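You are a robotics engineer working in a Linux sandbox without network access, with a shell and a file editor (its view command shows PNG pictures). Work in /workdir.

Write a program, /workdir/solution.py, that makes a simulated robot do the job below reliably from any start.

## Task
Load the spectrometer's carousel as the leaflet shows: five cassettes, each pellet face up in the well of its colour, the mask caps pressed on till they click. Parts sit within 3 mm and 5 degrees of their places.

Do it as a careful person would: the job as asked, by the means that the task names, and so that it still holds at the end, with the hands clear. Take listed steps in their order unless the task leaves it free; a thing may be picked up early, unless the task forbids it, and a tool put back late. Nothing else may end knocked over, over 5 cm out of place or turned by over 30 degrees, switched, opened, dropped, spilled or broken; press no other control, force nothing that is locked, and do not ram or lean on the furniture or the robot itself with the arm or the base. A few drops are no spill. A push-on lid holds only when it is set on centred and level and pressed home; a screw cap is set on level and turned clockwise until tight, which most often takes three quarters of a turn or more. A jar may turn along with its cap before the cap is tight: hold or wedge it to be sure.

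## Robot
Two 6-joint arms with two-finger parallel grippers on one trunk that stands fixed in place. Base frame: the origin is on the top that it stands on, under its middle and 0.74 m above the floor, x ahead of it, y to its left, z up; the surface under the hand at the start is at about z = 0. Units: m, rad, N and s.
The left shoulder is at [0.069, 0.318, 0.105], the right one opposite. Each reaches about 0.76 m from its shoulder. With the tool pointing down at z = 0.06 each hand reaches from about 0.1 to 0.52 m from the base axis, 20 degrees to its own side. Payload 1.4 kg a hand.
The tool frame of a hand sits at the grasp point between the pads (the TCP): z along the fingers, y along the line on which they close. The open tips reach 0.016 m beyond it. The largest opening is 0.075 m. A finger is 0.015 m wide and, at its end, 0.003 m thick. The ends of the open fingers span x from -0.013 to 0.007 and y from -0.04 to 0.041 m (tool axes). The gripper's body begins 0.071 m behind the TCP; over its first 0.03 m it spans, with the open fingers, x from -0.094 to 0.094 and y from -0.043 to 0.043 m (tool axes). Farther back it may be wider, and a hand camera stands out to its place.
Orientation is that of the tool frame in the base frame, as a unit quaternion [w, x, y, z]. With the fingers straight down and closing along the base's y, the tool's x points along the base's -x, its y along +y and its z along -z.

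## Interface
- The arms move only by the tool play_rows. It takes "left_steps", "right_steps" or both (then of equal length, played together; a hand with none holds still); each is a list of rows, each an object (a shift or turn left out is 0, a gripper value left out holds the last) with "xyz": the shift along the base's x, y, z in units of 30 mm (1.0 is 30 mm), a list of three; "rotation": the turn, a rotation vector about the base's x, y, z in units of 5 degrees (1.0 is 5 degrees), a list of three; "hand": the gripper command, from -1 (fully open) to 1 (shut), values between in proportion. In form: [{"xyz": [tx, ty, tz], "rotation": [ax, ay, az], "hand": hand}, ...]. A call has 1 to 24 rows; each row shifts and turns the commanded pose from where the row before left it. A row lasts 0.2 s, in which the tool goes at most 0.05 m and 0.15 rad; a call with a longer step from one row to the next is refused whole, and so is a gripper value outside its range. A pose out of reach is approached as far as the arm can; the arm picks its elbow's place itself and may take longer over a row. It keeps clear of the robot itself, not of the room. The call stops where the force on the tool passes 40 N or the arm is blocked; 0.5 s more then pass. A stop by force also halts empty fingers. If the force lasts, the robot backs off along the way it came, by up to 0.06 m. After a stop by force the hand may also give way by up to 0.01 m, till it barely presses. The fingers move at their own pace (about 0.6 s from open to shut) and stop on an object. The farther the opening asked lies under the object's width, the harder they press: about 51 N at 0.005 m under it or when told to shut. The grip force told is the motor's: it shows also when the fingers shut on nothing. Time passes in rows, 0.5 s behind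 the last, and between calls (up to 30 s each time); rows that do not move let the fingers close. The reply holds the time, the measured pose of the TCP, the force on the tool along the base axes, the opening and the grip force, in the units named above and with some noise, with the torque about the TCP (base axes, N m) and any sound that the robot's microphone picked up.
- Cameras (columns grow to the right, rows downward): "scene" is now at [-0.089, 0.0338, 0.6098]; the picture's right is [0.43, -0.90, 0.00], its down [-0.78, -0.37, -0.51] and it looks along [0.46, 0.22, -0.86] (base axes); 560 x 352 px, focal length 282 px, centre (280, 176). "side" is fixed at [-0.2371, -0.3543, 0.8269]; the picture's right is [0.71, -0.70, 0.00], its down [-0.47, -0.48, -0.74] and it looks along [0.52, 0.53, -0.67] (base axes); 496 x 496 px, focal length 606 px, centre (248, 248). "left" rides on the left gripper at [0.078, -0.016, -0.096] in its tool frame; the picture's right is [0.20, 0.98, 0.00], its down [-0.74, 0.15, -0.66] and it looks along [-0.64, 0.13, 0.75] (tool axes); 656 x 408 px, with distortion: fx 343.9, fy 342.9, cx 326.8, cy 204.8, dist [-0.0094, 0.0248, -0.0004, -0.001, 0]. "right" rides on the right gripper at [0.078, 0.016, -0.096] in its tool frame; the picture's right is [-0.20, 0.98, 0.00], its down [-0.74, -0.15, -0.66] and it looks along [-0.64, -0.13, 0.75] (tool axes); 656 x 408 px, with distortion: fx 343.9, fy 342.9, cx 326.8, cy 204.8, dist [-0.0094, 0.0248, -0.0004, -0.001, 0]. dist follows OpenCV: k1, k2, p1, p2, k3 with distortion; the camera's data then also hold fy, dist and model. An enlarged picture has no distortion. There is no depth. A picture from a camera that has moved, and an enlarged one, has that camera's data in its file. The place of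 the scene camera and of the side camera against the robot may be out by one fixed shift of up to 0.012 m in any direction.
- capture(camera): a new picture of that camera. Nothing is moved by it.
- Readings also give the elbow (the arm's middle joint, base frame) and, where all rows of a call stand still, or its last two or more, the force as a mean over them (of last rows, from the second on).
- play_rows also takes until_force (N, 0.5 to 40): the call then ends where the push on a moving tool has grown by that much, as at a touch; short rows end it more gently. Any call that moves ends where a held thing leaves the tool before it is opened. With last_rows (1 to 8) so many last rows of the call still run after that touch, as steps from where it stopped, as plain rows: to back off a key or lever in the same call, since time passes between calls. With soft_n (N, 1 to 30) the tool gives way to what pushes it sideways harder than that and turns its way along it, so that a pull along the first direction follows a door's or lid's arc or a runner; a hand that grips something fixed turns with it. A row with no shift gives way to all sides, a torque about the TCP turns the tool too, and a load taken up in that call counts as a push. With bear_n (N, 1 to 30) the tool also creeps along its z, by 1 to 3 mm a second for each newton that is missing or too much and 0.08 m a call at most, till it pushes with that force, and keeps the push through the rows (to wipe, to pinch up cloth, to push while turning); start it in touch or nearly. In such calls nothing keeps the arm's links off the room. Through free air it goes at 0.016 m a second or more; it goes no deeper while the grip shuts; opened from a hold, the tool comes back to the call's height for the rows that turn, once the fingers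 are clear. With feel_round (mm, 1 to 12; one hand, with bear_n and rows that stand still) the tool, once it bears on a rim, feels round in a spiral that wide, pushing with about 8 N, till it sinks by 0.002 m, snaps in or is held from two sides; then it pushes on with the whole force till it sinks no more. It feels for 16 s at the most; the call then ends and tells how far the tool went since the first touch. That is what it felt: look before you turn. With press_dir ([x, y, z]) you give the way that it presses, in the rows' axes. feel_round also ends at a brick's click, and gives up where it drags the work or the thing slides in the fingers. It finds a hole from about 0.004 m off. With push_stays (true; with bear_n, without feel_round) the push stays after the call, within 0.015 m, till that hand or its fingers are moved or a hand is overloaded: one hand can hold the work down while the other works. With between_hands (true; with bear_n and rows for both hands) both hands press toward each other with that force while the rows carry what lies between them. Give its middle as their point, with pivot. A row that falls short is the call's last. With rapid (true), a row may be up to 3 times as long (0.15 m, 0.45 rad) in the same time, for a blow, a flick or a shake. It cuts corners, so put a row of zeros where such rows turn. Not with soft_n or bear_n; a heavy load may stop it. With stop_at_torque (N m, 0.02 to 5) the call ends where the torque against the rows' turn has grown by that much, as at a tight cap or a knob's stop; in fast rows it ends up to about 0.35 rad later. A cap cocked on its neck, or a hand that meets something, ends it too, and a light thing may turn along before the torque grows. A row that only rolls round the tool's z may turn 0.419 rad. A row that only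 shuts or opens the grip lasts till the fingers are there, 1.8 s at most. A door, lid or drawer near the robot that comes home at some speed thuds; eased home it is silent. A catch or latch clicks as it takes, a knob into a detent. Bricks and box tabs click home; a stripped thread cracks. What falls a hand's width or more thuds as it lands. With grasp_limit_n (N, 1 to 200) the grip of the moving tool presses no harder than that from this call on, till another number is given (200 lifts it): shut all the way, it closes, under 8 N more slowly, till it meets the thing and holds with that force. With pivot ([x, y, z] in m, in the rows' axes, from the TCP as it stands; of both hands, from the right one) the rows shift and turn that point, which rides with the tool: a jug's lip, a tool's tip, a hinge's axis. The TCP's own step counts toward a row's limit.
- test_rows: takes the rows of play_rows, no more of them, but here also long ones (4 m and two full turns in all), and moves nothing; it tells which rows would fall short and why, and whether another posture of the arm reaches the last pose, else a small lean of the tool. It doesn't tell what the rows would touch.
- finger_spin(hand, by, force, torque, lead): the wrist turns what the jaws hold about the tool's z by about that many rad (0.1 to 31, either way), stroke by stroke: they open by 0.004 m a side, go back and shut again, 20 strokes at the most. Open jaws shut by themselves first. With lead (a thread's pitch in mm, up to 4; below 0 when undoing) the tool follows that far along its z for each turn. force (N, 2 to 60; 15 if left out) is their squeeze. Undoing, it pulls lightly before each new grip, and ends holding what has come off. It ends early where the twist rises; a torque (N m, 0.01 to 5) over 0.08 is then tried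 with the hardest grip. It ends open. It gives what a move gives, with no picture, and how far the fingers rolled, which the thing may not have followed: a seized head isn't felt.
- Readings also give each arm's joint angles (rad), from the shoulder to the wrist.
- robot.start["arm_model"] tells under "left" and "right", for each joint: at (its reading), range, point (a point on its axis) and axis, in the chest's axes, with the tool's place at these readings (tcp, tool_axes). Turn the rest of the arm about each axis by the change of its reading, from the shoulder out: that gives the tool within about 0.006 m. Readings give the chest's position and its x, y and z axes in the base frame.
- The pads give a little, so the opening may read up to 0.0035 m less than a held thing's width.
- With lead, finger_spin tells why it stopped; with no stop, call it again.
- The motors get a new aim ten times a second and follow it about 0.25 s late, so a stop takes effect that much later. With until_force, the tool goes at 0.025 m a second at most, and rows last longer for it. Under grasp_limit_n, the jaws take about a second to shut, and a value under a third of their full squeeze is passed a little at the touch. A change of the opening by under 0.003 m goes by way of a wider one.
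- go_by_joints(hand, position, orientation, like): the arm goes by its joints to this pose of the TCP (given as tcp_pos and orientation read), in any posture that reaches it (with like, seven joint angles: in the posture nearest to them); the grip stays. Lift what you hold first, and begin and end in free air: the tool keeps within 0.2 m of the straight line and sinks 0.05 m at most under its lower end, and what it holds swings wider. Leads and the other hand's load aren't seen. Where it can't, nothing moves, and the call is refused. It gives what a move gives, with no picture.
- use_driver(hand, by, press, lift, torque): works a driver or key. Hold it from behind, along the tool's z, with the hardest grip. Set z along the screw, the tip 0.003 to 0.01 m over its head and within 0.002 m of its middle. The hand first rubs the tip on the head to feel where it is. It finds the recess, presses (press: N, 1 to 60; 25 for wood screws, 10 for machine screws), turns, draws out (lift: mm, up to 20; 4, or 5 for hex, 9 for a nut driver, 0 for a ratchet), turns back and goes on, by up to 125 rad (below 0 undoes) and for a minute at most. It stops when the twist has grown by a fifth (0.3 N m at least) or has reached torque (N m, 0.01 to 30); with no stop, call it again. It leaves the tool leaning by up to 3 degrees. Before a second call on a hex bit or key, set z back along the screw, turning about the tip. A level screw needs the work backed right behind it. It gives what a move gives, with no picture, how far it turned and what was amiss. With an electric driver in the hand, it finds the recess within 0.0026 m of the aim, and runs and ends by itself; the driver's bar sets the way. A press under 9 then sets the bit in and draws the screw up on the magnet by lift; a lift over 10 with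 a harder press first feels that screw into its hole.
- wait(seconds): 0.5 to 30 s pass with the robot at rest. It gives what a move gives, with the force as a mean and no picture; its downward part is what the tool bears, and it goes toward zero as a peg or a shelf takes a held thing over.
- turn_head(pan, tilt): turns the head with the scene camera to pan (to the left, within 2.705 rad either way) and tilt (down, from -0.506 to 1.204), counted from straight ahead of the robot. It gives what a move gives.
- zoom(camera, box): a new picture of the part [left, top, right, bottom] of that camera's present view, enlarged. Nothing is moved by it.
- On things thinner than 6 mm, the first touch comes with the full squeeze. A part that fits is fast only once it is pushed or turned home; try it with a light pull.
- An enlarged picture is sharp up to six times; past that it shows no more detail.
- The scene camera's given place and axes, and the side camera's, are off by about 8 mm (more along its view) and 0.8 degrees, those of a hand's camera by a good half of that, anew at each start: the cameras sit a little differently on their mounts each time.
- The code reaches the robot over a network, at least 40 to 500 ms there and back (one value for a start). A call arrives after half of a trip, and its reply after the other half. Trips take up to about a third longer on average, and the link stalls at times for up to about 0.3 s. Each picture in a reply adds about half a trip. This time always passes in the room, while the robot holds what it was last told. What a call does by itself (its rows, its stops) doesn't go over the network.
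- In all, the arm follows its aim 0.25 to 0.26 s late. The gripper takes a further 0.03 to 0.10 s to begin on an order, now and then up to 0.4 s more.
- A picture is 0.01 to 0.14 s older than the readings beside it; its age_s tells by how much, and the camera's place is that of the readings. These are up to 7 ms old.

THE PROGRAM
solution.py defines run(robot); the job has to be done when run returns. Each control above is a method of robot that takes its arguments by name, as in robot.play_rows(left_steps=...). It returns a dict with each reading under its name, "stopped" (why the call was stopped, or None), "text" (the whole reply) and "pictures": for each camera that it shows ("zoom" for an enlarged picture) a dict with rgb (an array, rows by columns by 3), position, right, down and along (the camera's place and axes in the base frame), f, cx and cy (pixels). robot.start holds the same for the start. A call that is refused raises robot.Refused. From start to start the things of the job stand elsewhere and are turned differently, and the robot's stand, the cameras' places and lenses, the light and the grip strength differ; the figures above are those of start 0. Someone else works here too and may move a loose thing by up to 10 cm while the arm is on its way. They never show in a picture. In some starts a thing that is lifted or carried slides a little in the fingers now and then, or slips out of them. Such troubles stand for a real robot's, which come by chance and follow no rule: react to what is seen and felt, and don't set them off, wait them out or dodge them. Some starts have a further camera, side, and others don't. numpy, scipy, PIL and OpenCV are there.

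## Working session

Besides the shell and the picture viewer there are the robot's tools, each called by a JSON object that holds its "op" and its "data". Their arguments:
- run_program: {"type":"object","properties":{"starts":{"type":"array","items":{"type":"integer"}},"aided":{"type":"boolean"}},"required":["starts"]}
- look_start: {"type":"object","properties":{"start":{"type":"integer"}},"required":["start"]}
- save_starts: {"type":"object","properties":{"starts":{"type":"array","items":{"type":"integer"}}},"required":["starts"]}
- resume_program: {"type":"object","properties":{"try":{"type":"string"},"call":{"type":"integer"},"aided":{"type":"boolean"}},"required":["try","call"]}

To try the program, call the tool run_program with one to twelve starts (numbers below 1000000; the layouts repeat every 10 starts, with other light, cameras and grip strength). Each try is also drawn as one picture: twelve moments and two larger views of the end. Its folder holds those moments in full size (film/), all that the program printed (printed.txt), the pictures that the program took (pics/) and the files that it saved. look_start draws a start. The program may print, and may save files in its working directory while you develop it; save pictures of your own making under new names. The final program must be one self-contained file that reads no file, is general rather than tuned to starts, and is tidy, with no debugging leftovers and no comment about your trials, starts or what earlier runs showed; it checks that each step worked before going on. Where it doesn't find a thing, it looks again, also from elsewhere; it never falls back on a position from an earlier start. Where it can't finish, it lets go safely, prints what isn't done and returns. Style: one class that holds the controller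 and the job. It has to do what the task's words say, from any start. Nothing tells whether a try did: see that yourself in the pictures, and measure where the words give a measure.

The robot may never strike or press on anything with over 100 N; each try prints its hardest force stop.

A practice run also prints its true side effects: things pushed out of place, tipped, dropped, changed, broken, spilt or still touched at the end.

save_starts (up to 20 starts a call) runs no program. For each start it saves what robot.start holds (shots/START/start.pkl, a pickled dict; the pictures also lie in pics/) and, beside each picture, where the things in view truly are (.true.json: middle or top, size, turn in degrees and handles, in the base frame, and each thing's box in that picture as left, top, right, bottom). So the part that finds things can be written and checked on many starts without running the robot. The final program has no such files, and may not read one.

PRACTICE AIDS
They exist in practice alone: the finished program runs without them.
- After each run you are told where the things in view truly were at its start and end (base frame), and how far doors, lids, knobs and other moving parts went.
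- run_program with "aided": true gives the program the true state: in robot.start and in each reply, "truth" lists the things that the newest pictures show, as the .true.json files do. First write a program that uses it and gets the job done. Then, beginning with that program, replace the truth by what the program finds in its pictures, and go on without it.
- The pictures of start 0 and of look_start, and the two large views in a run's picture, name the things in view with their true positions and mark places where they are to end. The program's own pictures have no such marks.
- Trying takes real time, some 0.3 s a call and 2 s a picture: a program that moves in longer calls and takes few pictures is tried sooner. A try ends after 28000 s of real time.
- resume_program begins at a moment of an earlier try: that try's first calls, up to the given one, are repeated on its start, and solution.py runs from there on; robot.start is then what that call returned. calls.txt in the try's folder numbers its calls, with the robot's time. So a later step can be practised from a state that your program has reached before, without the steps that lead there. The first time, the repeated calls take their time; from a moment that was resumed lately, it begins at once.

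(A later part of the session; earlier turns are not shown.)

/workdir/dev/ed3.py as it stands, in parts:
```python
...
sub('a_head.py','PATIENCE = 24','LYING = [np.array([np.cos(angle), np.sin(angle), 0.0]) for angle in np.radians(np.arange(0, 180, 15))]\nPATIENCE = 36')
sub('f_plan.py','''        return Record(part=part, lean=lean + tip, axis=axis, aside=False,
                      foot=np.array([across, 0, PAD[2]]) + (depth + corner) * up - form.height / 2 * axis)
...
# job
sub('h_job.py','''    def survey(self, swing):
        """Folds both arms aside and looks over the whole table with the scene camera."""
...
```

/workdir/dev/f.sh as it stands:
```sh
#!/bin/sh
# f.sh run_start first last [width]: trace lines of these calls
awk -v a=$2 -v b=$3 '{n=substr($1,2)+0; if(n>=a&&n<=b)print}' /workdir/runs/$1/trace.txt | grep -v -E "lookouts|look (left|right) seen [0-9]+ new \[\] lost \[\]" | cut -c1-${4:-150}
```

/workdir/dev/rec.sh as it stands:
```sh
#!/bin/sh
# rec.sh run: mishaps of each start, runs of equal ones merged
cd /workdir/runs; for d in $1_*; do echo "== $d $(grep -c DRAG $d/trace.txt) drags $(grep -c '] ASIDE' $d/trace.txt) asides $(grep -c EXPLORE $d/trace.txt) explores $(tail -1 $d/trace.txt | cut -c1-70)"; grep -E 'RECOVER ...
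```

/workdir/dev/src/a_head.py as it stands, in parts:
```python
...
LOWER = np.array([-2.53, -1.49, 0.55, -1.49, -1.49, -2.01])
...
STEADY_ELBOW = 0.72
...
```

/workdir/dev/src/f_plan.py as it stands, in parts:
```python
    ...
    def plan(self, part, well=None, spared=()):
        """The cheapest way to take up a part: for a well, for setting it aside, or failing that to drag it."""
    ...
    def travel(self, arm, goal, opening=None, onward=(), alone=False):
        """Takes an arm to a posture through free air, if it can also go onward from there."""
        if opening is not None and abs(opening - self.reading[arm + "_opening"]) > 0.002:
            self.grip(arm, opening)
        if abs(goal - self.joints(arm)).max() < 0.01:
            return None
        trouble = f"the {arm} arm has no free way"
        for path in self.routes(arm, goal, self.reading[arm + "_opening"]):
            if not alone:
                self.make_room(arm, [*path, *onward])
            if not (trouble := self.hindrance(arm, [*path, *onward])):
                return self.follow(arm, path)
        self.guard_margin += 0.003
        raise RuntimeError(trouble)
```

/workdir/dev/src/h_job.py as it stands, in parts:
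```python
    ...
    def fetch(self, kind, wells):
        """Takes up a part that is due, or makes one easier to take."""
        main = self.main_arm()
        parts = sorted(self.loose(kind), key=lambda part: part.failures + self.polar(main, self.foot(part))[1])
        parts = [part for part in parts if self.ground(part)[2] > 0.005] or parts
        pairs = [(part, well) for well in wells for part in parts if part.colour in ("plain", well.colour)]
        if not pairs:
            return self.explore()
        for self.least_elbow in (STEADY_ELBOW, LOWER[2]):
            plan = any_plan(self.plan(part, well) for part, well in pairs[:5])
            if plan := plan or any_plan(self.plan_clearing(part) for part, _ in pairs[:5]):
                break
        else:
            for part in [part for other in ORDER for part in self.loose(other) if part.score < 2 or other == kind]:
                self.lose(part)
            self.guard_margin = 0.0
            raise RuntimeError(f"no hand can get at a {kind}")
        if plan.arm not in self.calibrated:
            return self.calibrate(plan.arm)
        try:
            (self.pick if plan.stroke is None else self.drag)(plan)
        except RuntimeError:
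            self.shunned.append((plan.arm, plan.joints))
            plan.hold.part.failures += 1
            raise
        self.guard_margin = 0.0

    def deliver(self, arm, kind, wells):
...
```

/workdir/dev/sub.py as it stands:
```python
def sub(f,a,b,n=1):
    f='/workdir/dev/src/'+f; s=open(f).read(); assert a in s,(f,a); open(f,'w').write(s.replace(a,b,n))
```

View /tmp/a.png

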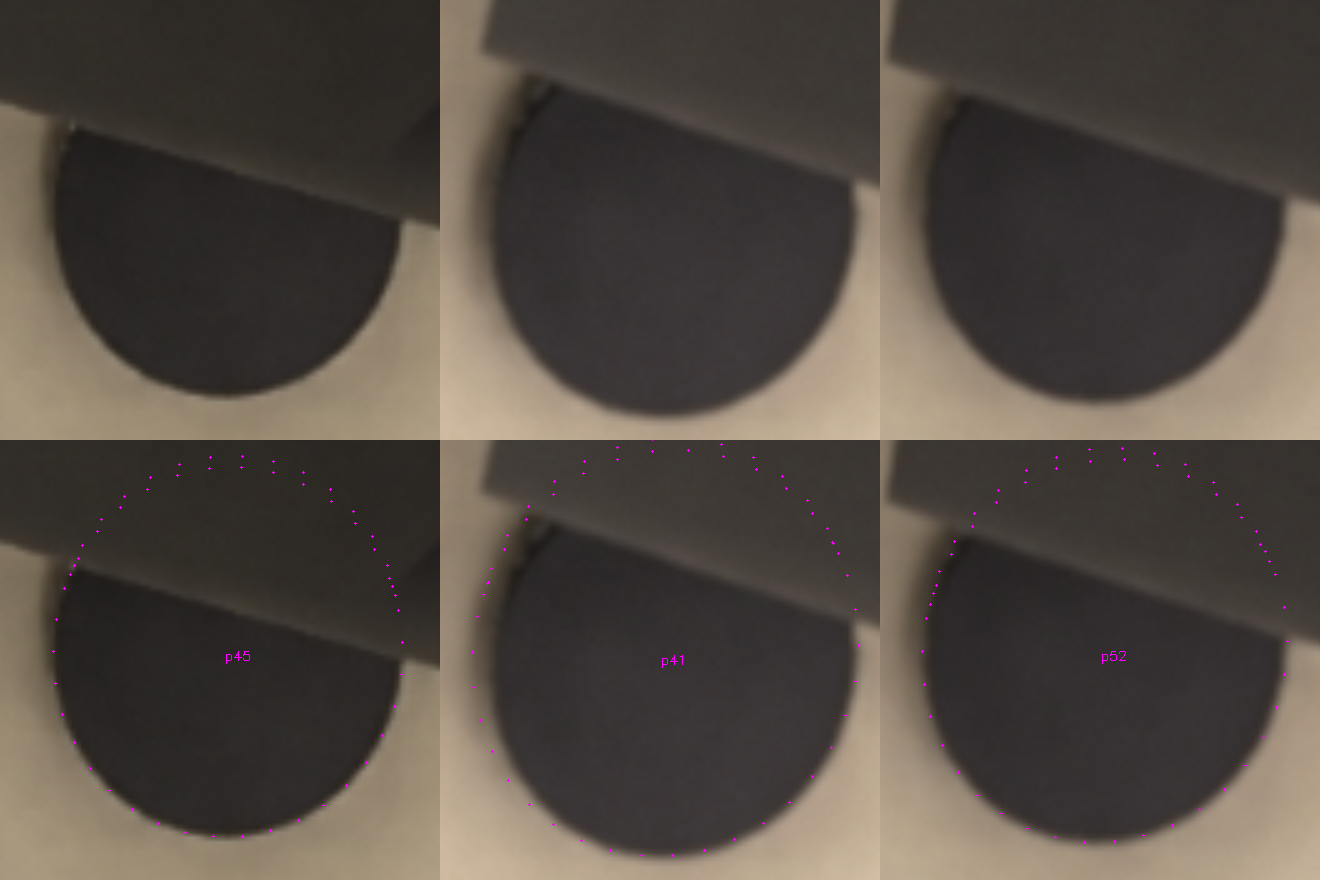

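```bash
cd /workdir/dev; python3 - <<'E'
from sub import sub
sub('f_plan.py','''        self.guard_margin += 0.003
''','')
sub('h_job.py','''            self.guard_margin = 0.0
            raise RuntimeError(f"no hand''','''            raise RuntimeError(f"no hand''')
sub('h_job.py','for self.least_elbow in (STEADY_ELBOW, LOWER[2]):','for self.least_elbow, self.guard_margin in ((STEADY_ELBOW, self.guard_margin), (LOWER[2], 0.0)):')
sub('h_job.py','''            plan.hold.part.failures += 1
            raise
        self.guard''','''            plan.hold.part.failures += 1
            self.guard_margin += 0.003
            raise
        self.guard''')
E
./build.sh t_dbg.py
```

```text
1813 ../solution.py
```

{"op": "run_program", "data": {"starts": [10,11,12,13,14,15,16,17,18,19], "aided": true}}

```text
start 10: the program ran to its end; ended at 1115 s after 632 calls; force stops 0; side effects: none; picture: runs/026_start10/film.png
truly, at the start (base frame, m): cassette body middle [0.195, 0.449, 0.016], turned 84.0 degrees; pellet support middle [0.309, 0.548, 0.02], turned -110.0 degrees; red ore pellet middle [0.114, 0.092, 0.006], turned -127.0 degrees; cassette body middle [0.311, 0.653, 0.016], turned -99.0 degrees; pellet support middle [0.454, 0.652, 0.02], turned -24.0 degrees; white ore pellet middle [0.342, -0.016, 0.006], turned -166.0 degrees; cassette body middle [0.219, 0.687, 0.016], turned -163.0 degrees; pellet support middle [0.114, 0.51, 0.02], turned 167.0 degrees; orange ore pellet middle [0.449, 0.301, 0.006], turned -168.0 degrees; cassette body middle [0.304, 0.471, 0.016], turned -119.0 degrees; pellet support middle [0.433, 0.72, 0.02], turned 152.0 degrees; black ore pellet middle [0.242, 0.046, 0.006], turned 112.0 degrees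; cassette body middle [0.399, 0.473, 0.016], turned 77.0 degrees; pellet support middle [0.281, 0.769, 0.02], turned 156.0 degrees; green ore pellet middle [0.314, 0.178, 0.006], turned 65.0 degrees; mask cap middle [0.145, 0.175, 0.015], turned 150.0 degrees
truly, at the end (base frame, m): cassette body middle [0.372, 0.258, 0.038], turned 5.0 degrees; pellet support middle [0.371, 0.341, 0.046], turned -151.0 degrees; red ore pellet middle [0.244, 0.301, 0.068], turned -38.0 degrees; cassette body middle [0.244, 0.301, 0.038], turned -137.0 degrees; pellet support middle [0.245, 0.301, 0.046], turned -49.0 degrees; white ore pellet middle [0.294, 0.234, 0.068], turned -134.0 degrees; cassette body middle [0.294, 0.367, 0.038], turned 173.0 degrees; pellet support middle [0.372, 0.258, 0.046], turned 70.0 degrees; orange ore pellet middle [0.372, 0.258, 0.068], turned -175.0 degrees; cassette body middle [0.371, 0.342, 0.038], turned -168.0 degrees; pellet support middle [0.294, 0.367, 0.046], turned 118.0 degrees; black ore pellet middle [0.371, 0.341, 0.068], turned 176.0 degrees; cassette body middle [0.293, 0.234, 0.038], turned 31.0 degrees; pellet support middle [0.294, 0.234, 0.046], turned 71.0 degrees; green ore pellet middle [0.294, 0.367, 0.068], turned 164.0 degrees; mask cap middle [0.372, 0.258, 0.062], turned 164.0 degrees
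[632 v84] END stacks [4, 4, 4, 4, 4] real 1163 sim 1114

start 11: the program ran to its end; ended at 1761 s after 826 calls; force stops 0; side effects: none; picture: runs/026_start11/film.png
truly, at the start (base frame, m): cassette body middle [0.451, 0.387, 0.016], turned -122.0 degrees; pellet support middle [0.513, 0.569, 0.02], turned 114.0 degrees; red ore pellet middle [0.134, -0.252, 0.006], turned -136.0 degrees; cassette body middle [0.82, 0.413, 0.016], turned 171.0 degrees; pellet support middle [0.612, 0.2, 0.02], turned 144.0 degrees; white ore pellet middle [0.106, -0.053, 0.006], turned 104.0 degrees; cassette body middle [0.652, 0.47, 0.016], turned -3.0 degrees; pellet support middle [0.788, 0.568, 0.02], turned -37.0 degrees; orange ore pellet middle [0.237, 0.076, 0.006], turned 21.0 degrees; cassette body middle [0.608, 0.398, 0.016], turned 137.0 degrees; pellet support middle [0.591, 0.275, 0.02], turned -29.0 degrees; black ore pellet middle [0.318, 0.093, 0.006], turned 32.0 degrees; cassette body middle [0.504, 0.316, 0.016], turned 171.0 degrees; pellet support middle [0.709, 0.351, 0.02], turned 109.0 degrees; green ore pellet middle [0.337, -0.19, 0.006], turned 119.0 degrees; mask cap middle [0.301, 0.243, 0.015], turned -34.0 degrees
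truly, at the end (base frame, m): cassette body middle [0.445, 0.132, 0.038], turned -168.0 degrees; pellet support middle [0.504, 0.191, 0.046], turned 81.0 degrees; red ore pellet middle [0.385, 0.25, 0.068], turned 0.0 degrees; cassette body middle [0.385, 0.251, 0.038], turned -148.0 degrees; pellet support middle [0.467, 0.264, 0.046], turned 180.0 degrees; white ore pellet middle [0.372, 0.169, 0.068], turned 164.0 degrees; cassette body middle [0.372, 0.17, 0.038], turned -49.0 degrees; pellet support middle [0.385, 0.25, 0.046], turned -150.0 degrees; orange ore pellet middle [0.446, 0.133, 0.068], turned 50.0 degrees; cassette body middle [0.466, 0.263, 0.038], turned 143.0 degrees; pellet support middle [0.445, 0.133, 0.046], turned -40.0 degrees; black ore pellet middle [0.504, 0.191, 0.068], turned 56.0 degrees; cassette body middle [0.504, 0.191, 0.038], turned 106.0 degrees; pellet support middle [0.372, 0.17, 0.046], turned 71.0 degrees; green ore pellet middle [0.467, 0.264, 0.068], turned -165.0 degrees; mask cap middle [0.445, 0.132, 0.062], turned -4.0 degrees
[496 v72]    !! stopped in row 10 (left hand): the held thing left the tool; the commanded pose is now the measured one | []
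[826 v113] END stacks [4, 4, 4, 4, 4] real 1638 sim 1761

start 12: the program ran to its end; ended at 1752 s after 959 calls; force stops 0; side effects: none; picture: runs/026_start12/film.png
truly, at the start (base frame, m): cassette body middle [0.491, 0.39, 0.016], turned 141.0 degrees; pellet support middle [0.673, 0.416, 0.02], turned -112.0 degrees; red ore pellet middle [0.04, 0.082, 0.006], turned -123.0 degrees; cassette body middle [0.586, 0.338, 0.016], turned 1.0 degrees; pellet support middle [0.822, 0.387, 0.02], turned -79.0 degrees; white ore pellet middle [0.206, 0.106, 0.006], turned 102.0 degrees; cassette body middle [0.629, 0.494, 0.016], turned -2.0 degrees; pellet support middle [0.733, 0.472, 0.02], turned -177.0 degrees; orange ore pellet middle [0.316, -0.218, 0.006], turned 108.0 degrees; cassette body middle [0.691, 0.564, 0.016], turned -112.0 degrees; pellet support middle [0.713, 0.303, 0.02], turned -52.0 degrees; black ore pellet middle [0.298, -0.096, 0.006], turned 139.0 degrees; cassette body middle [0.327, 0.395, 0.016], turned -43.0 degrees; pellet support middle [0.58, 0.156, 0.02], turned -56.0 degrees; green ore pellet middle [0.347, 0.118, 0.006], turned -7.0 degrees; mask cap middle [0.29, 0.261, 0.015], turned 153.0 degrees
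truly, at the end (base frame, m): cassette body middle [0.446, 0.133, 0.038], turned 122.0 degrees; pellet support middle [0.446, 0.133, 0.046], turned -165.0 degrees; red ore pellet middle [0.385, 0.252, 0.068], turned 2.0 degrees; cassette body middle [0.467, 0.264, 0.038], turned 1.0 degrees; pellet support middle [0.385, 0.252, 0.046], turned 46.0 degrees; white ore pellet middle [0.373, 0.17, 0.068], turned 132.0 degrees; cassette body middle [0.372, 0.17, 0.038], turned -92.0 degrees; pellet support middle [0.372, 0.171, 0.046], turned 137.0 degrees; orange ore pellet middle [0.446, 0.133, 0.068], turned 146.0 degrees; cassette body middle [0.385, 0.251, 0.038], turned -148.0 degrees; pellet support middle [0.467, 0.264, 0.046], turned -87.0 degrees; black ore pellet middle [0.504, 0.19, 0.068], turned -164.0 degrees; cassette body middle [0.504, 0.19, 0.038], turned -76.0 degrees; pellet support middle [0.504, 0.19, 0.046], turned -24.0 degrees; green ore pellet middle [0.467, 0.265, 0.068], turned -40.0 degrees; mask cap middle [0.446, 0.133, 0.062], turned 169.0 degrees
[959 v157] END stacks [4, 4, 4, 4, 4] real 1754 sim 1752

start 13: the program ran to its end; ended at 1212 s after 532 calls; force stops 1, the hardest at 42 N; side effects: none; picture: runs/026_start13/film.png
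truly, at the start (base frame, m): cassette body middle [0.194, 0.365, 0.016], turned -26.0 degrees; pellet support middle [0.441, 0.525, 0.02], turned -146.0 degrees; red ore pellet middle [0.422, -0.185, 0.006], turned 162.0 degrees; cassette body middle [0.448, 0.783, 0.016], turned -156.0 degrees; pellet support middle [0.161, 0.725, 0.02], turned 68.0 degrees; white ore pellet middle [0.218, -0.112, 0.006], turned 110.0 degrees; cassette body middle [0.135, 0.606, 0.016], turned 175.0 degrees; pellet support middle [0.223, 0.591, 0.02], turned 104.0 degrees; orange ore pellet middle [0.259, 0.141, 0.006], turned 3.0 degrees; cassette body middle [0.417, 0.676, 0.016], turned -33.0 degrees; pellet support middle [0.455, 0.345, 0.02], turned -125.0 degrees; black ore pellet middle [0.282, 0.038, 0.006], turned 122.0 degrees; cassette body middle [0.304, 0.731, 0.016], turned 36.0 degrees; pellet support middle [0.265, 0.518, 0.02], turned 138.0 degrees; green ore pellet middle [0.416, -0.116, 0.006], turned -11.0 degrees; mask cap middle [0.133, -0.086, 0.015], turned -51.0 degrees
truly, at the end (base frame, m): cassette body middle [0.371, 0.341, 0.038], turned 4.0 degrees; pellet support middle [0.441, 0.525, 0.02], turned -146.0 degrees; red ore pellet middle [0.422, -0.185, 0.006], turned 162.0 degrees; cassette body middle [0.293, 0.233, 0.038], turned 146.0 degrees; pellet support middle [0.161, 0.725, 0.02], turned 68.0 degrees; white ore pellet middle [0.218, -0.112, 0.006], turned 110.0 degrees; cassette body middle [0.135, 0.606, 0.016], turned 175.0 degrees; pellet support middle [0.223, 0.591, 0.02], turned 104.0 degrees; orange ore pellet middle [0.259, 0.141, 0.006], turned 3.0 degrees; cassette body middle [0.372, 0.259, 0.038], turned -88.0 degrees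; pellet support middle [0.455, 0.345, 0.02], turned -125.0 degrees; black ore pellet middle [0.282, 0.038, 0.006], turned 122.0 degrees; cassette body middle [0.293, 0.366, 0.038], turned -9.0 degrees; pellet support middle [0.265, 0.518, 0.02], turned 138.0 degrees; green ore pellet middle [0.416, -0.116, 0.006], turned -11.0 degrees; mask cap middle [0.133, -0.086, 0.015], turned -51.0 degrees
[427 v106]    !! stopped in row 12 (left hand): the force on the tool passed its limit at 42 N (the readings are from after the stop); the commanded pose is now the measu
Not done: the green well lacks its support, pellet, cap.
Not done: the black well lacks its support, pellet, cap.
Not done: the orange well lacks its support, pellet, cap.
Not done: the white well lacks its support, pellet, cap.
Not done: the red well lacks its body, support, pellet, cap.
[532 v141] END stacks [1, 0, 1, 1, 1] real 1398 sim 1212

start 14: the program ran to its end; ended at 1301 s after 734 calls; force stops 0; side effects: none; picture: runs/026_start14/film.png
truly, at the start (base frame, m): cassette body middle [0.487, 0.138, 0.016], turned 78.0 degrees; pellet support middle [0.51, 0.416, 0.02], turned 150.0 degrees; red ore pellet middle [0.069, -0.05, 0.006], turned 84.0 degrees; cassette body middle [0.41, 0.365, 0.016], turned -16.0 degrees; pellet support middle [0.673, 0.582, 0.02], turned 164.0 degrees; white ore pellet middle [0.199, 0.202, 0.006], turned -130.0 degrees; cassette body middle [0.212, 0.292, 0.016], turned 48.0 degrees; pellet support middle [0.674, 0.412, 0.02], turned -19.0 degrees; orange ore pellet middle [0.369, -0.151, 0.006], turned -176.0 degrees; cassette body middle [0.743, 0.47, 0.016], turned 125.0 degrees; pellet support middle [0.424, 0.515, 0.02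], turned 150.0 degrees; black ore pellet middle [-0.117, -0.034, 0.006], turned 142.0 degrees; cassette body middle [0.406, 0.008, 0.016], turned 118.0 degrees; pellet support middle [0.515, 0.247, 0.02], turned -28.0 degrees; green ore pellet middle [0.065, 0.113, 0.006], turned 155.0 degrees; mask cap middle [0.179, -0.216, 0.015], turned -4.0 degrees
truly, at the end (base frame, m): cassette body middle [0.301, 0.17, 0.038], turned 70.0 degrees; pellet support middle [0.396, 0.264, 0.046], turned 130.0 degrees; red ore pellet middle [0.315, 0.252, 0.068], turned -99.0 degrees; cassette body middle [0.375, 0.132, 0.038], turned -55.0 degrees; pellet support middle [0.315, 0.252, 0.046], turned 123.0 degrees; white ore pellet middle [0.301, 0.169, 0.068], turned -153.0 degrees; cassette body middle [0.433, 0.19, 0.038], turned 4.0 degrees; pellet support middle [0.301, 0.169, 0.046], turned -67.0 degrees; orange ore pellet middle [0.375, 0.132, 0.068], turned -150.0 degrees; cassette body middle [0.315, 0.251, 0.038], turned 101.0 degrees; pellet support middle [0.433, 0.19, 0.046], turned 103.0 degrees; black ore pellet middle [0.433, 0.19, 0.068], turned -164.0 degrees; cassette body middle [0.396, 0.264, 0.038], turned 153.0 degrees; pellet support middle [0.375, 0.132, 0.046], turned -49.0 degrees; green ore pellet middle [0.396, 0.264, 0.068], turned -136.0 degrees; mask cap middle [0.315, 0.251, 0.062], turned 41.0 degrees
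[734 v99] END stacks [4, 4, 4, 4, 4] real 1343 sim 1301

start 15: the program ran to its end; ended at 1321 s after 717 calls; force stops 0; side effects: none; picture: runs/026_start15/film.png
truly, at the start (base frame, m): cassette body middle [0.28, -0.021, 0.016], turned -41.0 degrees; pellet support middle [0.261, 0.077, 0.02], turned -42.0 degrees; red ore pellet middle [0.503, -0.113, 0.006], turned -25.0 degrees; cassette body middle [0.04, -0.109, 0.016], turned 48.0 degrees; pellet support middle [0.156, 0.025, 0.02], turned -171.0 degrees; white ore pellet middle [0.53, -0.179, 0.006], turned 70.0 degrees; cassette body middle [0.182, -0.217, 0.016], turned -176.0 degrees; pellet support middle [0.101, -0.068, 0.02], turned -6.0 degrees; orange ore pellet middle [0.754, -0.403, 0.006], turned 28.0 degrees; cassette body middle [-0.042, 0.202, 0.016], turned -137.0 degrees; pellet support middle [0.19, 0.096, 0.02], turned -86.0 degrees; black ore pellet middle [0.566, -0.515, 0.006], turned 117.0 degrees; cassette body middle [0.401, 0.018, 0.016], turned -13.0 degrees; pellet support middle [0.277, 0.194, 0.02], turned -131.0 degrees; green ore pellet middle [0.602, -0.23, 0.006], turned 12.0 degrees; mask cap middle [0.634, -0.311, 0.015], turned 24.0 degrees
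truly, at the end (base frame, m): cassette body middle [0.396, -0.194, 0.038], turned -124.0 degrees; pellet support middle [0.302, -0.098, 0.046], turned -65.0 degrees; red ore pellet middle [0.314, -0.18, 0.068], turned -23.0 degrees; cassette body middle [0.375, -0.062, 0.038], turned 20.0 degrees; pellet support middle [0.376, -0.062, 0.046], turned 153.0 degrees; white ore pellet middle [0.396, -0.195, 0.068], turned 77.0 degrees; cassette body middle [0.433, -0.12, 0.038], turned -142.0 degrees; pellet support middle [0.432, -0.119, 0.046], turned -54.0 degrees; orange ore pellet middle [0.432, -0.12, 0.068], turned 62.0 degrees; cassette body middle [0.314, -0.181, 0.038], turned 98.0 degrees; pellet support middle [0.396, -0.194, 0.046], turned -139.0 degrees; black ore pellet middle [0.376, -0.062, 0.068], turned 177.0 degrees; cassette body middle [0.302, -0.098, 0.038], turned -28.0 degrees; pellet support middle [0.314, -0.181, 0.046], turned -171.0 degrees; green ore pellet middle [0.302, -0.098, 0.068], turned 43.0 degrees; mask cap middle [0.302, -0.098, 0.062], turned 74.0 degrees
[340 v54]    !! stopped in row 17 (right hand): the arm was blocked (hand on something outside); the commanded pose is now the measured one | []
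[717 v98] END stacks [4, 4, 4, 4, 4] real 1374 sim 1321

start 16: the program ran to its end; ended at 1664 s after 909 calls; force stops 0; side effects: none; picture: runs/026_start16/film.png
truly, at the start (base frame, m): cassette body middle [0.273, 0.176, 0.016], turned -175.0 degrees; pellet support middle [0.442, 0.566, 0.02], turned -66.0 degrees; red ore pellet middle [0.074, 0.163, 0.006], turned 74.0 degrees; cassette body middle [0.28, 0.402, 0.016], turned 62.0 degrees; pellet support middle [0.575, 0.374, 0.02], turned 90.0 degrees; white ore pellet middle [0.242, -0.14, 0.006], turned -152.0 degrees; cassette body middle [0.442, 0.401, 0.016], turned -156.0 degrees; pellet support middle [0.674, 0.576, 0.02], turned 82.0 degrees; orange ore pellet middle [0.434, 0.145, 0.006], turned -119.0 degrees; cassette body middle [0.634, 0.678, 0.016], turned -78.0 degrees; pellet support middle [0.675, 0.379, 0.02], turned -158.0 degrees; black ore pellet middle [0.117, 0.352, 0.006], turned 141.0 degrees; cassette body middle [0.499, 0.228, 0.016], turned -15.0 degrees; pellet support middle [0.629, 0.491, 0.02], turned 38.0 degrees; green ore pellet middle [0.166, 0.136, 0.006], turned -70.0 degrees; mask cap middle [-0.035, -0.105, 0.015], turned 86.0 degrees
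truly, at the end (base frame, m): cassette body middle [0.396, 0.334, 0.038], turned 160.0 degrees; pellet support middle [0.433, 0.261, 0.046], turned -77.0 degrees; red ore pellet middle [0.314, 0.323, 0.068], turned 128.0 degrees; cassette body middle [0.433, 0.261, 0.038], turned 72.0 degrees; pellet support middle [0.396, 0.334, 0.046], turned 118.0 degrees; white ore pellet middle [0.302, 0.241, 0.068], turned -99.0 degrees; cassette body middle [0.375, 0.203, 0.038], turned 152.0 degrees; pellet support middle [0.314, 0.323, 0.046], turned 53.0 degrees; orange ore pellet middle [0.375, 0.203, 0.068], turned -83.0 degrees; cassette body middle [0.301, 0.241, 0.038], turned -148.0 degrees; pellet support middle [0.302, 0.241, 0.046], turned 161.0 degrees; black ore pellet middle [0.433, 0.261, 0.068], turned 174.0 degrees; cassette body middle [0.314, 0.322, 0.038], turned 29.0 degrees; pellet support middle [0.375, 0.203, 0.046], turned 43.0 degrees; green ore pellet middle [0.396, 0.334, 0.068], turned -40.0 degrees; mask cap middle [0.301, 0.241, 0.062], turned 118.0 degrees
[291 v59]    !! stopped in row 9 (left hand): the held thing left the tool; the commanded pose is now the measured one | []
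[909 v131] END stacks [4, 4, 4, 4, 4] real 1694 sim 1664

start 17: the program ran to its end; ended at 1247 s after 672 calls; force stops 0; side effects: none; picture: runs/026_start17/film.png
truly, at the start (base frame, m): cassette body middle [0.606, 0.481, 0.016], turned 118.0 degrees; pellet support middle [0.448, 0.366, 0.02], turned -158.0 degrees; red ore pellet middle [0.132, -0.046, 0.006], turned -164.0 degrees; cassette body middle [0.231, 0.319, 0.016], turned -90.0 degrees; pellet support middle [0.561, 0.395, 0.02], turned 1.0 degrees; white ore pellet middle [0.328, 0.016, 0.006], turned -135.0 degrees; cassette body middle [0.77, 0.451, 0.016], turned 2.0 degrees; pellet support middle [0.719, 0.526, 0.02], turned -74.0 degrees; orange ore pellet middle [0.016, 0.149, 0.006], turned 92.0 degrees; cassette body middle [0.343, 0.43, 0.016], turned 108.0 degrees; pellet support middle [0.572, 0.297, 0.02], turned -118.0 degrees; black ore pellet middle [0.222, -0.153, 0.006], turned -81.0 degrees; cassette body middle [0.662, 0.31, 0.016], turned -43.0 degrees; pellet support middle [0.513, 0.445, 0.02], turned 57.0 degrees; green ore pellet middle [-0.121, 0.007, 0.006], turned -11.0 degrees; mask cap middle [0.226, 0.115, 0.015], turned 123.0 degrees
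truly, at the end (base frame, m): cassette body middle [0.396, 0.263, 0.038], turned 93.0 degrees; pellet support middle [0.434, 0.19, 0.046], turned 177.0 degrees; red ore pellet middle [0.315, 0.25, 0.068], turned -98.0 degrees; cassette body middle [0.434, 0.191, 0.038], turned -143.0 degrees; pellet support middle [0.395, 0.263, 0.046], turned -16.0 degrees; white ore pellet middle [0.301, 0.169, 0.068], turned -107.0 degrees; cassette body middle [0.315, 0.251, 0.038], turned -37.0 degrees; pellet support middle [0.315, 0.25, 0.046], turned -104.0 degrees; orange ore pellet middle [0.375, 0.131, 0.068], turned -140.0 degrees; cassette body middle [0.375, 0.132, 0.038], turned 54.0 degrees; pellet support middle [0.301, 0.169, 0.046], turned -147.0 degrees; black ore pellet middle [0.434, 0.19, 0.068], turned -28.0 degrees; cassette body middle [0.301, 0.169, 0.038], turned -73.0 degrees; pellet support middle [0.375, 0.131, 0.046], turned 21.0 degrees; green ore pellet middle [0.395, 0.263, 0.068], turned 75.0 degrees; mask cap middle [0.396, 0.263, 0.062], turned 155.0 degrees
[672 v91] END stacks [4, 4, 4, 4, 4] real 1331 sim 1247

start 18: the program ran to its end; ended at 1074 s after 617 calls; force stops 0; side effects: none; picture: runs/026_start18/film.png
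truly, at the start (base frame, m): cassette body middle [0.641, 0.25, 0.016], turned -101.0 degrees; pellet support middle [0.63, 0.521, 0.02], turned -52.0 degrees; red ore pellet middle [0.309, -0.166, 0.006], turned 40.0 degrees; cassette body middle [0.316, 0.47, 0.016], turned 99.0 degrees; pellet support middle [0.414, 0.33, 0.02], turned -101.0 degrees; white ore pellet middle [0.554, 0.163, 0.006], turned 5.0 degrees; cassette body middle [0.44, 0.466, 0.016], turned -106.0 degrees; pellet support middle [0.631, 0.419, 0.02], turned 160.0 degrees; orange ore pellet middle [0.157, 0.138, 0.006], turned -121.0 degrees; cassette body middle [0.499, 0.392, 0.016], turned -58.0 degrees; pellet support middle [0.517, 0.226, 0.02], turned 103.0 degrees; black ore pellet middle [0.262, -0.22, 0.006], turned -10.0 degrees; cassette body middle [0.758, 0.478, 0.016], turned 167.0 degrees; pellet support middle [0.234, 0.33, 0.02], turned -135.0 degrees; green ore pellet middle [0.089, -0.054, 0.006], turned -47.0 degrees; mask cap middle [0.242, 0.085, 0.015], turned 85.0 degrees
truly, at the end (base frame, m): cassette body middle [0.302, 0.17, 0.038], turned -137.0 degrees; pellet support middle [0.315, 0.252, 0.046], turned -86.0 degrees; red ore pellet middle [0.315, 0.252, 0.068], turned 92.0 degrees; cassette body middle [0.433, 0.191, 0.038], turned 46.0 degrees; pellet support middle [0.375, 0.133, 0.046], turned -176.0 degrees; white ore pellet middle [0.303, 0.17, 0.068], turned -69.0 degrees; cassette body middle [0.375, 0.133, 0.038], turned -161.0 degrees; pellet support middle [0.303, 0.17, 0.046], turned 117.0 degrees; orange ore pellet middle [0.375, 0.133, 0.068], turned -104.0 degrees; cassette body middle [0.395, 0.264, 0.038], turned -77.0 degrees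; pellet support middle [0.395, 0.264, 0.046], turned 106.0 degrees; black ore pellet middle [0.433, 0.191, 0.068], turned 44.0 degrees; cassette body middle [0.315, 0.252, 0.038], turned 137.0 degrees; pellet support middle [0.433, 0.191, 0.046], turned -173.0 degrees; green ore pellet middle [0.396, 0.263, 0.068], turned 36.0 degrees; mask cap middle [0.375, 0.133, 0.062], turned 127.0 degrees
[617 v89] END stacks [4, 4, 4, 4, 4] real 1167 sim 1074

start 19: the program ran to its end; ended at 1437 s after 708 calls; force stops 0; side effects: none; picture: runs/026_start19/film.png
truly, at the start (base frame, m): cassette body middle [0.239, -0.263, 0.016], turned 149.0 degrees; pellet support middle [0.219, 0.138, 0.02], turned 23.0 degrees; red ore pellet middle [0.678, -0.571, 0.006], turned -56.0 degrees; cassette body middle [0.207, -0.1, 0.016], turned -57.0 degrees; pellet support middle [0.37, -0.086, 0.02], turned -95.0 degrees; white ore pellet middle [0.401, -0.348, 0.006], turned -28.0 degrees; cassette body middle [0.416, 0.006, 0.016], turned -19.0 degrees; pellet support middle [0.297, -0.154, 0.02], turned 31.0 degrees; orange ore pellet middle [0.529, -0.29, 0.006], turned -101.0 degrees; cassette body middle [0.114, 0.115, 0.016], turned -51.0 degrees; pellet support middle [0.541, -0.131, 0.02], turned 22.0 degrees; black ore pellet middle [0.434, -0.505, 0.006], turned 132.0 degrees; cassette body middle [0.283, 0.084, 0.016], turned -135.0 degrees; pellet support middle [0.139, 0.023, 0.02], turned -152.0 degrees; green ore pellet middle [0.614, -0.217, 0.006], turned 161.0 degrees; mask cap middle [0.536, -0.552, 0.015], turned 150.0 degrees
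truly, at the end (base frame, m): cassette body middle [0.503, -0.191, 0.038], turned -179.0 degrees; pellet support middle [0.372, -0.169, 0.046], turned -27.0 degrees; red ore pellet middle [0.385, -0.251, 0.068], turned -15.0 degrees; cassette body middle [0.445, -0.132, 0.038], turned -38.0 degrees; pellet support middle [0.466, -0.264, 0.046], turned -126.0 degrees; white ore pellet middle [0.466, -0.265, 0.068], turned -45.0 degrees; cassette body middle [0.385, -0.251, 0.038], turned -52.0 degrees; pellet support middle [0.503, -0.191, 0.046], turned 41.0 degrees; orange ore pellet middle [0.502, -0.19, 0.068], turned -49.0 degrees; cassette body middle [0.466, -0.264, 0.038], turned -136.0 degrees; pellet support middle [0.385, -0.251, 0.046], turned 1.0 degrees; black ore pellet middle [0.445, -0.132, 0.068], turned -175.0 degrees; cassette body middle [0.372, -0.17, 0.038], turned -163.0 degrees; pellet support middle [0.445, -0.132, 0.046], turned 163.0 degrees; green ore pellet middle [0.372, -0.169, 0.068], turned 144.0 degrees; mask cap middle [0.503, -0.191, 0.062], turned -168.0 degrees
[72 v19]    !! stopped in row 9 (right hand): the held thing left the tool; the commanded pose is now the measured one | []
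[708 v99] END stacks [4, 4, 4, 4, 4] real 1448 sim 1437
```

```bash
cd /workdir/dev; cp -r src src_v2; ./rec.sh 026 110 14; grep -c "snap True" ../runs/026_*/trace.txt | tr '\n' ' '
```

```text
== 026_start10 0 drags 1 asides 1 explores [632 v84] END stacks [4, 4, 4, 4, 4] real 1163 sim 1114
  [254v41] the hand doesn't come to rest at a support 
  [399v58] the pellet didn't go in x3
== 026_start11 13 drags 14 asides 1 explores [826 v113] END stacks [4, 4, 4, 4, 4] real 1638 sim 1761
  [52v17] a body isn't where it was 
  [246v41] a body needs another grasp x2
  [496v72] !! stopped in row 10 (left hand): the held thing left the tool; the commanded pose is now the measured one | [ 
  [498v72] the left arm stopped: stopped in row 10 (left hand): the held thing left the tool; the commanded pose is now t 
  [627v89] the left arm stopped: it fell short x2
== 026_start12 15 drags 18 asides 12 explores [959 v157] END stacks [4, 4, 4, 4, 4] real 1754 sim 1752
  [102v27] a body isn't where it was 
  [160v34] the hand doesn't come to rest at a body 
  [206v40] a body needs another grasp x5
  [535v85] a support isn't where it was x3
== 026_start13 8 drags 4 asides 35 explores [532 v141] END stacks [1, 0, 1, 1, 1] real 1398 sim 1212
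  [277v66] a body isn't where it was x3
  [416v103] a body lies otherwise than it seemed 
  [427v106] !! stopped in row 12 (left hand): the force on the tool passed its limit at 42 N (the readings are from after  
  [429v106] the left arm stopped: stopped in row 12 (left hand): the force on the tool passed its limit at 42 N (the readi 
  [429v106] no hand can get at a body 
  [483v125] a body isn't where it was 
== 026_start14 2 drags 8 asides 4 explores [734 v99] END stacks [4, 4, 4, 4, 4] real 1343 sim 1301
  [643v93] the hand doesn't come to rest at a cap 
  [650v93] right hand would fall short: row 7, 8, 9 (row 7: the arm would meet the other arm; short by 0.008 m and 0.035  
== 026_start15 5 drags 4 asides 3 explores [717 v98] END stacks [4, 4, 4, 4, 4] real 1374 sim 1321
  [175v35] the right arm stopped: it fell short 
  [340v54] !! stopped in row 17 (right hand): the arm was blocked (hand on something outside); the commanded pose is now  
  [342v54] the right arm stopped: stopped in row 17 (right hand): the arm was blocked (hand on something outside); the co 
  [423v63] the pellet didn't go in 
== 026_start16 8 drags 17 asides 8 explores [909 v131] END stacks [4, 4, 4, 4, 4] real 1694 sim 1664
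  [249v54] a body needs another grasp 
  [291v59] !! stopped in row 9 (left hand): the held thing left the tool; the commanded pose is now the measured one | [] 
  [293v59] the left arm stopped: stopped in row 9 (left hand): the held thing left the tool; the commanded pose is now th 
  [435v77] the hand doesn't come to rest at a support 
  [535v89] left hand would fall short: row 20 (row 20: the arm would meet the robot's body; short by 0.016 m and 0.175 ra 
  [637v102] left hand would fall short: row 12 (row 12: the arm would meet the robot's body; short by 0.008 m and 0.0 rad; 
  [851v125] the left arm stopped: it fell short 
== 026_start17 9 drags 4 asides 0 explores [672 v91] END stacks [4, 4, 4, 4, 4] real 1331 sim 1247
== 026_start18 3 drags 4 asides 3 explores [617 v89] END stacks [4, 4, 4, 4, 4] real 1167 sim 1074
  [224v41] a support isn't where it was 
  [402v63] the left arm stopped: it fell short 
== 026_start19 3 drags 6 asides 5 explores [708 v99] END stacks [4, 4, 4, 4, 4] real 1448 sim 1437
  [72v19] !! stopped in row 9 (right hand): the held thing left the tool; the commanded pose is now the measured one | [ 
  [74v19] the right arm stopped: stopped in row 9 (right hand): the held thing left the tool; the commanded pose is now  
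../runs/026_start10/trace.txt:4 ../runs/026_start11/trace.txt:5 ../runs/026_start12/trace.txt:5 ../runs/026_start13/trace.txt:0 ../runs/026_start14/trace.txt:5 ../runs/026_start15/trace.txt:5 ../runs/026_start16/trace.txt:4 ../runs/026_start17/trace.txt:5 ../runs/026_start18/trace.txt:5 ../runs/026_start19/trace.txt:4 
```

```bash
cd /workdir/dev; ./f.sh 026_start13 30 215 170 | grep -v "look scene" | cut -c1-170 | tail -70
```

```text
[33 v11] CALIBRATE left
[36 v12]   look left seen 10 new ['support[265.9 516.3]', 'body[194.6 361.5]'] lost [] missing ['support', 'body']
[42 v14]   look left seen 11 new ['support[223.2 589.5]'] lost [] missing ['support', 'body']
[45 v15]   base [ 9.8 -6.7  1.1] off [ 0.3 -0.  -0.4  2.8 -0.4  2.1] mount [-0.3 -6.1  6.4]
[45 v15] EXPLORE ['support', 'body']
[48 v16] EXPLORE ['support', 'body']
[51 v17]   look left seen 4 new ['body[447.8 778.5]'] lost [] missing ['support', 'body']
[51 v17] EXPLORE ['support', 'body']
[55 v18] EXPLORE ['support', 'body']
[60 v19] EXPLORE ['support', 'body']
[65 v20] EXPLORE ['support', 'body']
[93 v31] EXPLORE ['support', 'body']
[97 v32] EXPLORE ['support', 'body']
[101 v33] EXPLORE ['support', 'body']
[104 v34] EXPLORE ['support', 'body']
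[107 v35] PICK left body[195.6 359.7] cost 1.8 lean 0.20 open 66 q [ 27. -30. 148.  52.   8.  46.]
[112 v36]   sight [ 0.  -0.1  0. ] q 0.81 truth[194. 365.  16.] tilt 0
[113 v36]   settle [ 0.6  0.7 -0.3] -> [ 0.6  0.7 -0.3] in 0
[115 v36]   settle [ 1.4  0.8 -0.9] -> [ 0.7  0.2 -0.4] in 1
[118 v36]   held w 51.0 foot err [ 0.8  0.  -0.6]
[118 v36] INSERT body black well[373.3 336.3]
[121 v37]   hold dfoot [ 0.2 -0.2 -0.3] daxis [-0.5  0.   0.1] at [372.  336.4 111.2] truth[370. 342. 111.] tilt 1
[123 v37]   settle [-0.7  0.3 -1.1] -> [-0.4 -0.3 -0. ] in 1
[124 v37]   entered [-0.3 -0.3  2.2] (mouth 8)
[125 v37]   seated [-0.7 -0.4  1.9] snap False F [-0.6, 0.6, -0.5] truth[371. 341.  40.] tilt 0
[129 v38]   check off [-0.2  0. ] lean [0.4 0.2] q 0.96 truth[371. 341.  38.] tilt 0
[129 v38] PICK left body[417.8 671.1] cost 0.4 lean 0.40 open 66 q [48. 42. 68. 43. -1. -2.]
[132 v39]   sight [0.3 0.3 0. ] q 0.92 truth[417. 676.  16.] tilt 0
[138 v39]   settle [-0.3  0.5 -4.7] -> [0.9 1.4 3.9] in 5
[144 v39]   settle [-1.2 -2.  -3.8] -> [-0.5 -1.1 -2.9] in 5
[146 v39]   held w 50.8 foot err [-2.   0.  -1.7]
[146 v39] INSERT body orange well[373.3 253.7]
[149 v40]   hold dfoot [-0.1 -0.1 -0.4] daxis [-0.4  0.   0.2] at [369.3 252.6  68.6] truth[368. 258.  69.] tilt 1
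[152 v40]   settle [-2.4  0.2 -2.7] -> [-0.3 -0.1 -0.1] in 2
[153 v40]   entered [-1.2 -0.6  3.7] (mouth 8)
[155 v40]   seated [-1.4 -0.9  3.2] snap False F [0.2, 0.0, 2.4] truth[371. 258.  42.] tilt 0
[159 v41]   check off [ 0.1 -0. ] lean [ 0.4 -0.1] q 0.80 truth[372. 259.  38.] tilt 0
[159 v41] PICK left body[449.1 778.6] cost 4.8 lean 0.70 open 66 q [52. 52. 57. 27. -1. -1.] ASIDE
[162 v42]   sight [0.6 0.4 0. ] q 0.79 truth[448. 783.  16.] tilt 0
[167 v42]   settle [-3.2 -0.8 -3.3] -> [0.4 1.1 2.4] in 4
[173 v42]   settle [-3.1 -2.3 -6.2] -> [1.4 0.8 1.7] in 5
[175 v42]   held w 51.3 foot err [ 2.   0.  -0.2]
[175 v42] ASIDE
[175 v42]   spot [410. 660.   0.] axis [0. 0. 1.] fall 0.00 lean 0.71 0.9s
[178 v43]   look left seen 1 new ['body[306.9 729.7]'] lost [] missing ['support', 'body']
[184 v44] PICK left body[306.3 729.6] cost 0.3 lean 0.30 open 66 q [62. 44. 64. 51. -1. -2.]
[187 v45]   sight [-0.5 -0.8  0. ] q 0.67 truth[304. 731.  16.] tilt 0
[188 v45]   settle [ 0.9 -1.7  0.1] -> [ 0.9 -1.7  0.1] in 0
[193 v45]   settle [ 0.6 -2.9 -4.6] -> [-0.2  0.2  0.3] in 4
[195 v45]   held w 51.1 foot err [ 0.6 -0.   0.2]
[195 v45] INSERT body green well[294.8 361.7]
[198 v46]   hold dfoot [ 0.2  0.1 -0.7] daxis [-0.1  0.   0. ] at [290.9 358.1 111.1] truth[289. 363. 111.] tilt 1
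[203 v46]   settle [-3.1 -0.8 -3.5] -> [-0.2  0.1 -0. ] in 4
[204 v46]   entered [-0.2 -0.5  2.1] (mouth 8)
[205 v46]   seated [-0.3 -0.1  2.1] snap False F [-0.9, 1.0, 1.3] truth[293. 366.  41.] tilt 0
[209 v47]   check off [-0.4 -0.5] lean [ 0.1 -0.2] q 1.00 truth[293. 366.  38.] tilt 0
[209 v47] PICK left body[411.6 658.2] cost 0.3 lean 0.30 open 66 q [47. 46. 62. 52. -1. -2.]
[212 v48]   sight [-0.1  0.1  0. ] q 0.90 truth[409. 663.  16.] tilt 0
[214 v48]   settle [ 1.6 -3.4 -2. ] -> [ 1.  -0.5  1.6] in 1
```

```bash
cd /workdir/dev; ./f.sh 026_start13 232 540 150 | grep -v -E "look scene|EXPLORE|settle" | head -70; python3 tv.py 026_start13 12 13 14 15 16 17 18 19 20 -d; cp /tmp/a.png /tmp/b.png
```

```text
[266 v63]   look left seen 4 new ['body[577.8  60.2]~[-0.  1.  0.]'] lost [] missing ['support']
[266 v63] PICK left body[577.8  60.2]~[-0.  1.  0.] cost 8.1 lean 0.90 open 66 q [-12.  51.  60.  44.  49.  60.] ASIDE axis [-0.  1.  0.]
[277 v66] RECOVER RuntimeError: a body isn't where it was
[281 v67]   look left seen 3 new ['body[604.5  92.6]~[-0.2  1.   0. ]'] lost [] missing ['support']
[287 v69] PICK left body[604.7  92.6]~[-0.2  1.   0. ] cost 9.0 lean 0.90 open 66 q [-9. 47. 69. 30. 44. 47.] ASIDE axis [-0.2  1.   0. ]
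[299 v72] RECOVER RuntimeError: a body isn't where it was
[338 v86]   look left seen 15 new ['body[690.6 450.6]~[ 0.1  1.  -0. ]'] lost [] missing ['support']
[338 v86] DRAG left body[690.6 450.6]~[ 0.1  1.  -0. ] cost 51.3 lean 1.05 open 0 q [ 27.  57.  61.   6.  34. -68.] stroke [-38.6 -10.7  -0. ] 
[349 v89] RECOVER RuntimeError: a body isn't where it was
[353 v90]   look left seen 1 new ['body[699.5 518.9]~[ 0. -1. -0.]'] lost [] missing ['support']
[359 v92] DRAG left body[699.5 518.9]~[ 0. -1. -0.] cost 51.1 lean 1.30 open 0 q [ 32.  65.  59. -15.  45. -74.] stroke [-40.    1.2  -0. ] 
[367 v94]   sight [-0.2 11.8  0. ] q 0.57 
[375 v94]   dragged 
[375 v94] DRAG left body[673.5 531.3]~[ 0.1 -1.  -0. ] cost 50.0 lean 1.15 open 0 q [ 31.  52.  75. -13.  31. -76.] stroke [-40.  -0.  -0.] 
[384 v97]   look left seen 2 new ['body[706.9 536.2]~[ 0.2 -1.  -0. ]'] lost [] missing ['support']
[384 v97]   sight [-6.7 -2.9  0. ] q 0.51 
[390 v97]   dragged 
[390 v97] DRAG left body[642.1 528.2]~[ 0.2 -1.  -0. ] cost 49.1 lean 1.05 open 0 q [ 31.  44.  86. -11.  23. -77.] stroke [-18.7  -7.1  -0. ] 
[396 v99]   sight [11.3 -2.3  0. ] q 0.59 
[399 v99]   dragged 
[399 v99] DRAG left body[641.7 521.6]~[ 0.2 -1.  -0. ] cost 49.3 lean 1.05 open 0 q [ 30.  43.  87. -11.  23. -77.] stroke [-20.   -0.1  -0. ] 
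[405 v101]   sight [9.7 4.7 0. ] q 0.60 
[410 v101]   dragged 
[410 v101] DRAG left body[638.7 526. ]~[ 0.2 -1.  -0. ] cost 49.0 lean 1.05 open 0 q [ 31.  43.  87. -11.  24. -77.] stroke [-18.7  -7.1  -0. ] 
[416 v103] RECOVER RuntimeError: a body lies otherwise than it seemed
[416 v103] DRAG left body[701.8 537.6]~[ 0.2 -1.  -0. ] cost 55.2 lean 1.25 open 0 q [  7.  67.  51.  -6. -44.  70.] stroke [-20.2 -34.5  -0. ] 
[426 v106]   sight [-1.8  0.7  0. ] q 0.79 
[427 v106]    !! stopped in row 12 (left hand): the force on the tool passed its limit at 42 N (the readings are from after the stop); the commanded p
[429 v106] RECOVER RuntimeError: the left arm stopped: stopped in row 12 (left hand): the force on the tool passed its limit at 42 N (the readings are
[429 v106] RECOVER RuntimeError: no hand can get at a body
[473 v122]   look left seen 3 new ['body[668.3 512.4]~[-0.2 -1.   0. ]'] lost [] missing ['support']
[473 v122] DRAG left body[668.3 512.4]~[-0.2 -1.   0. ] cost 49.5 lean 1.05 open 0 q [ 24.  42.  90. -10.  29. 107.] stroke [-23.5  -8.   -0. ] 
[483 v125] RECOVER RuntimeError: a body isn't where it was
[516 v137]   look left seen 2 new ['body[689.1 522.5]~[ 0.1 -1.  -0. ]'] lost [] missing ['support']
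[519 v138]   look left seen 2 new [] lost ['body[689.1 522.5]~[ 0.1 -1.  -0. ]'] missing ['support', 'body']
[528 v141]   look left seen 14 new ['body[640.3  85.9]~[-0.  1.  0.]'] lost [] missing ['support']
[532 v141] END stacks [1, 0, 1, 1, 1] real 1398 sim 1212
```

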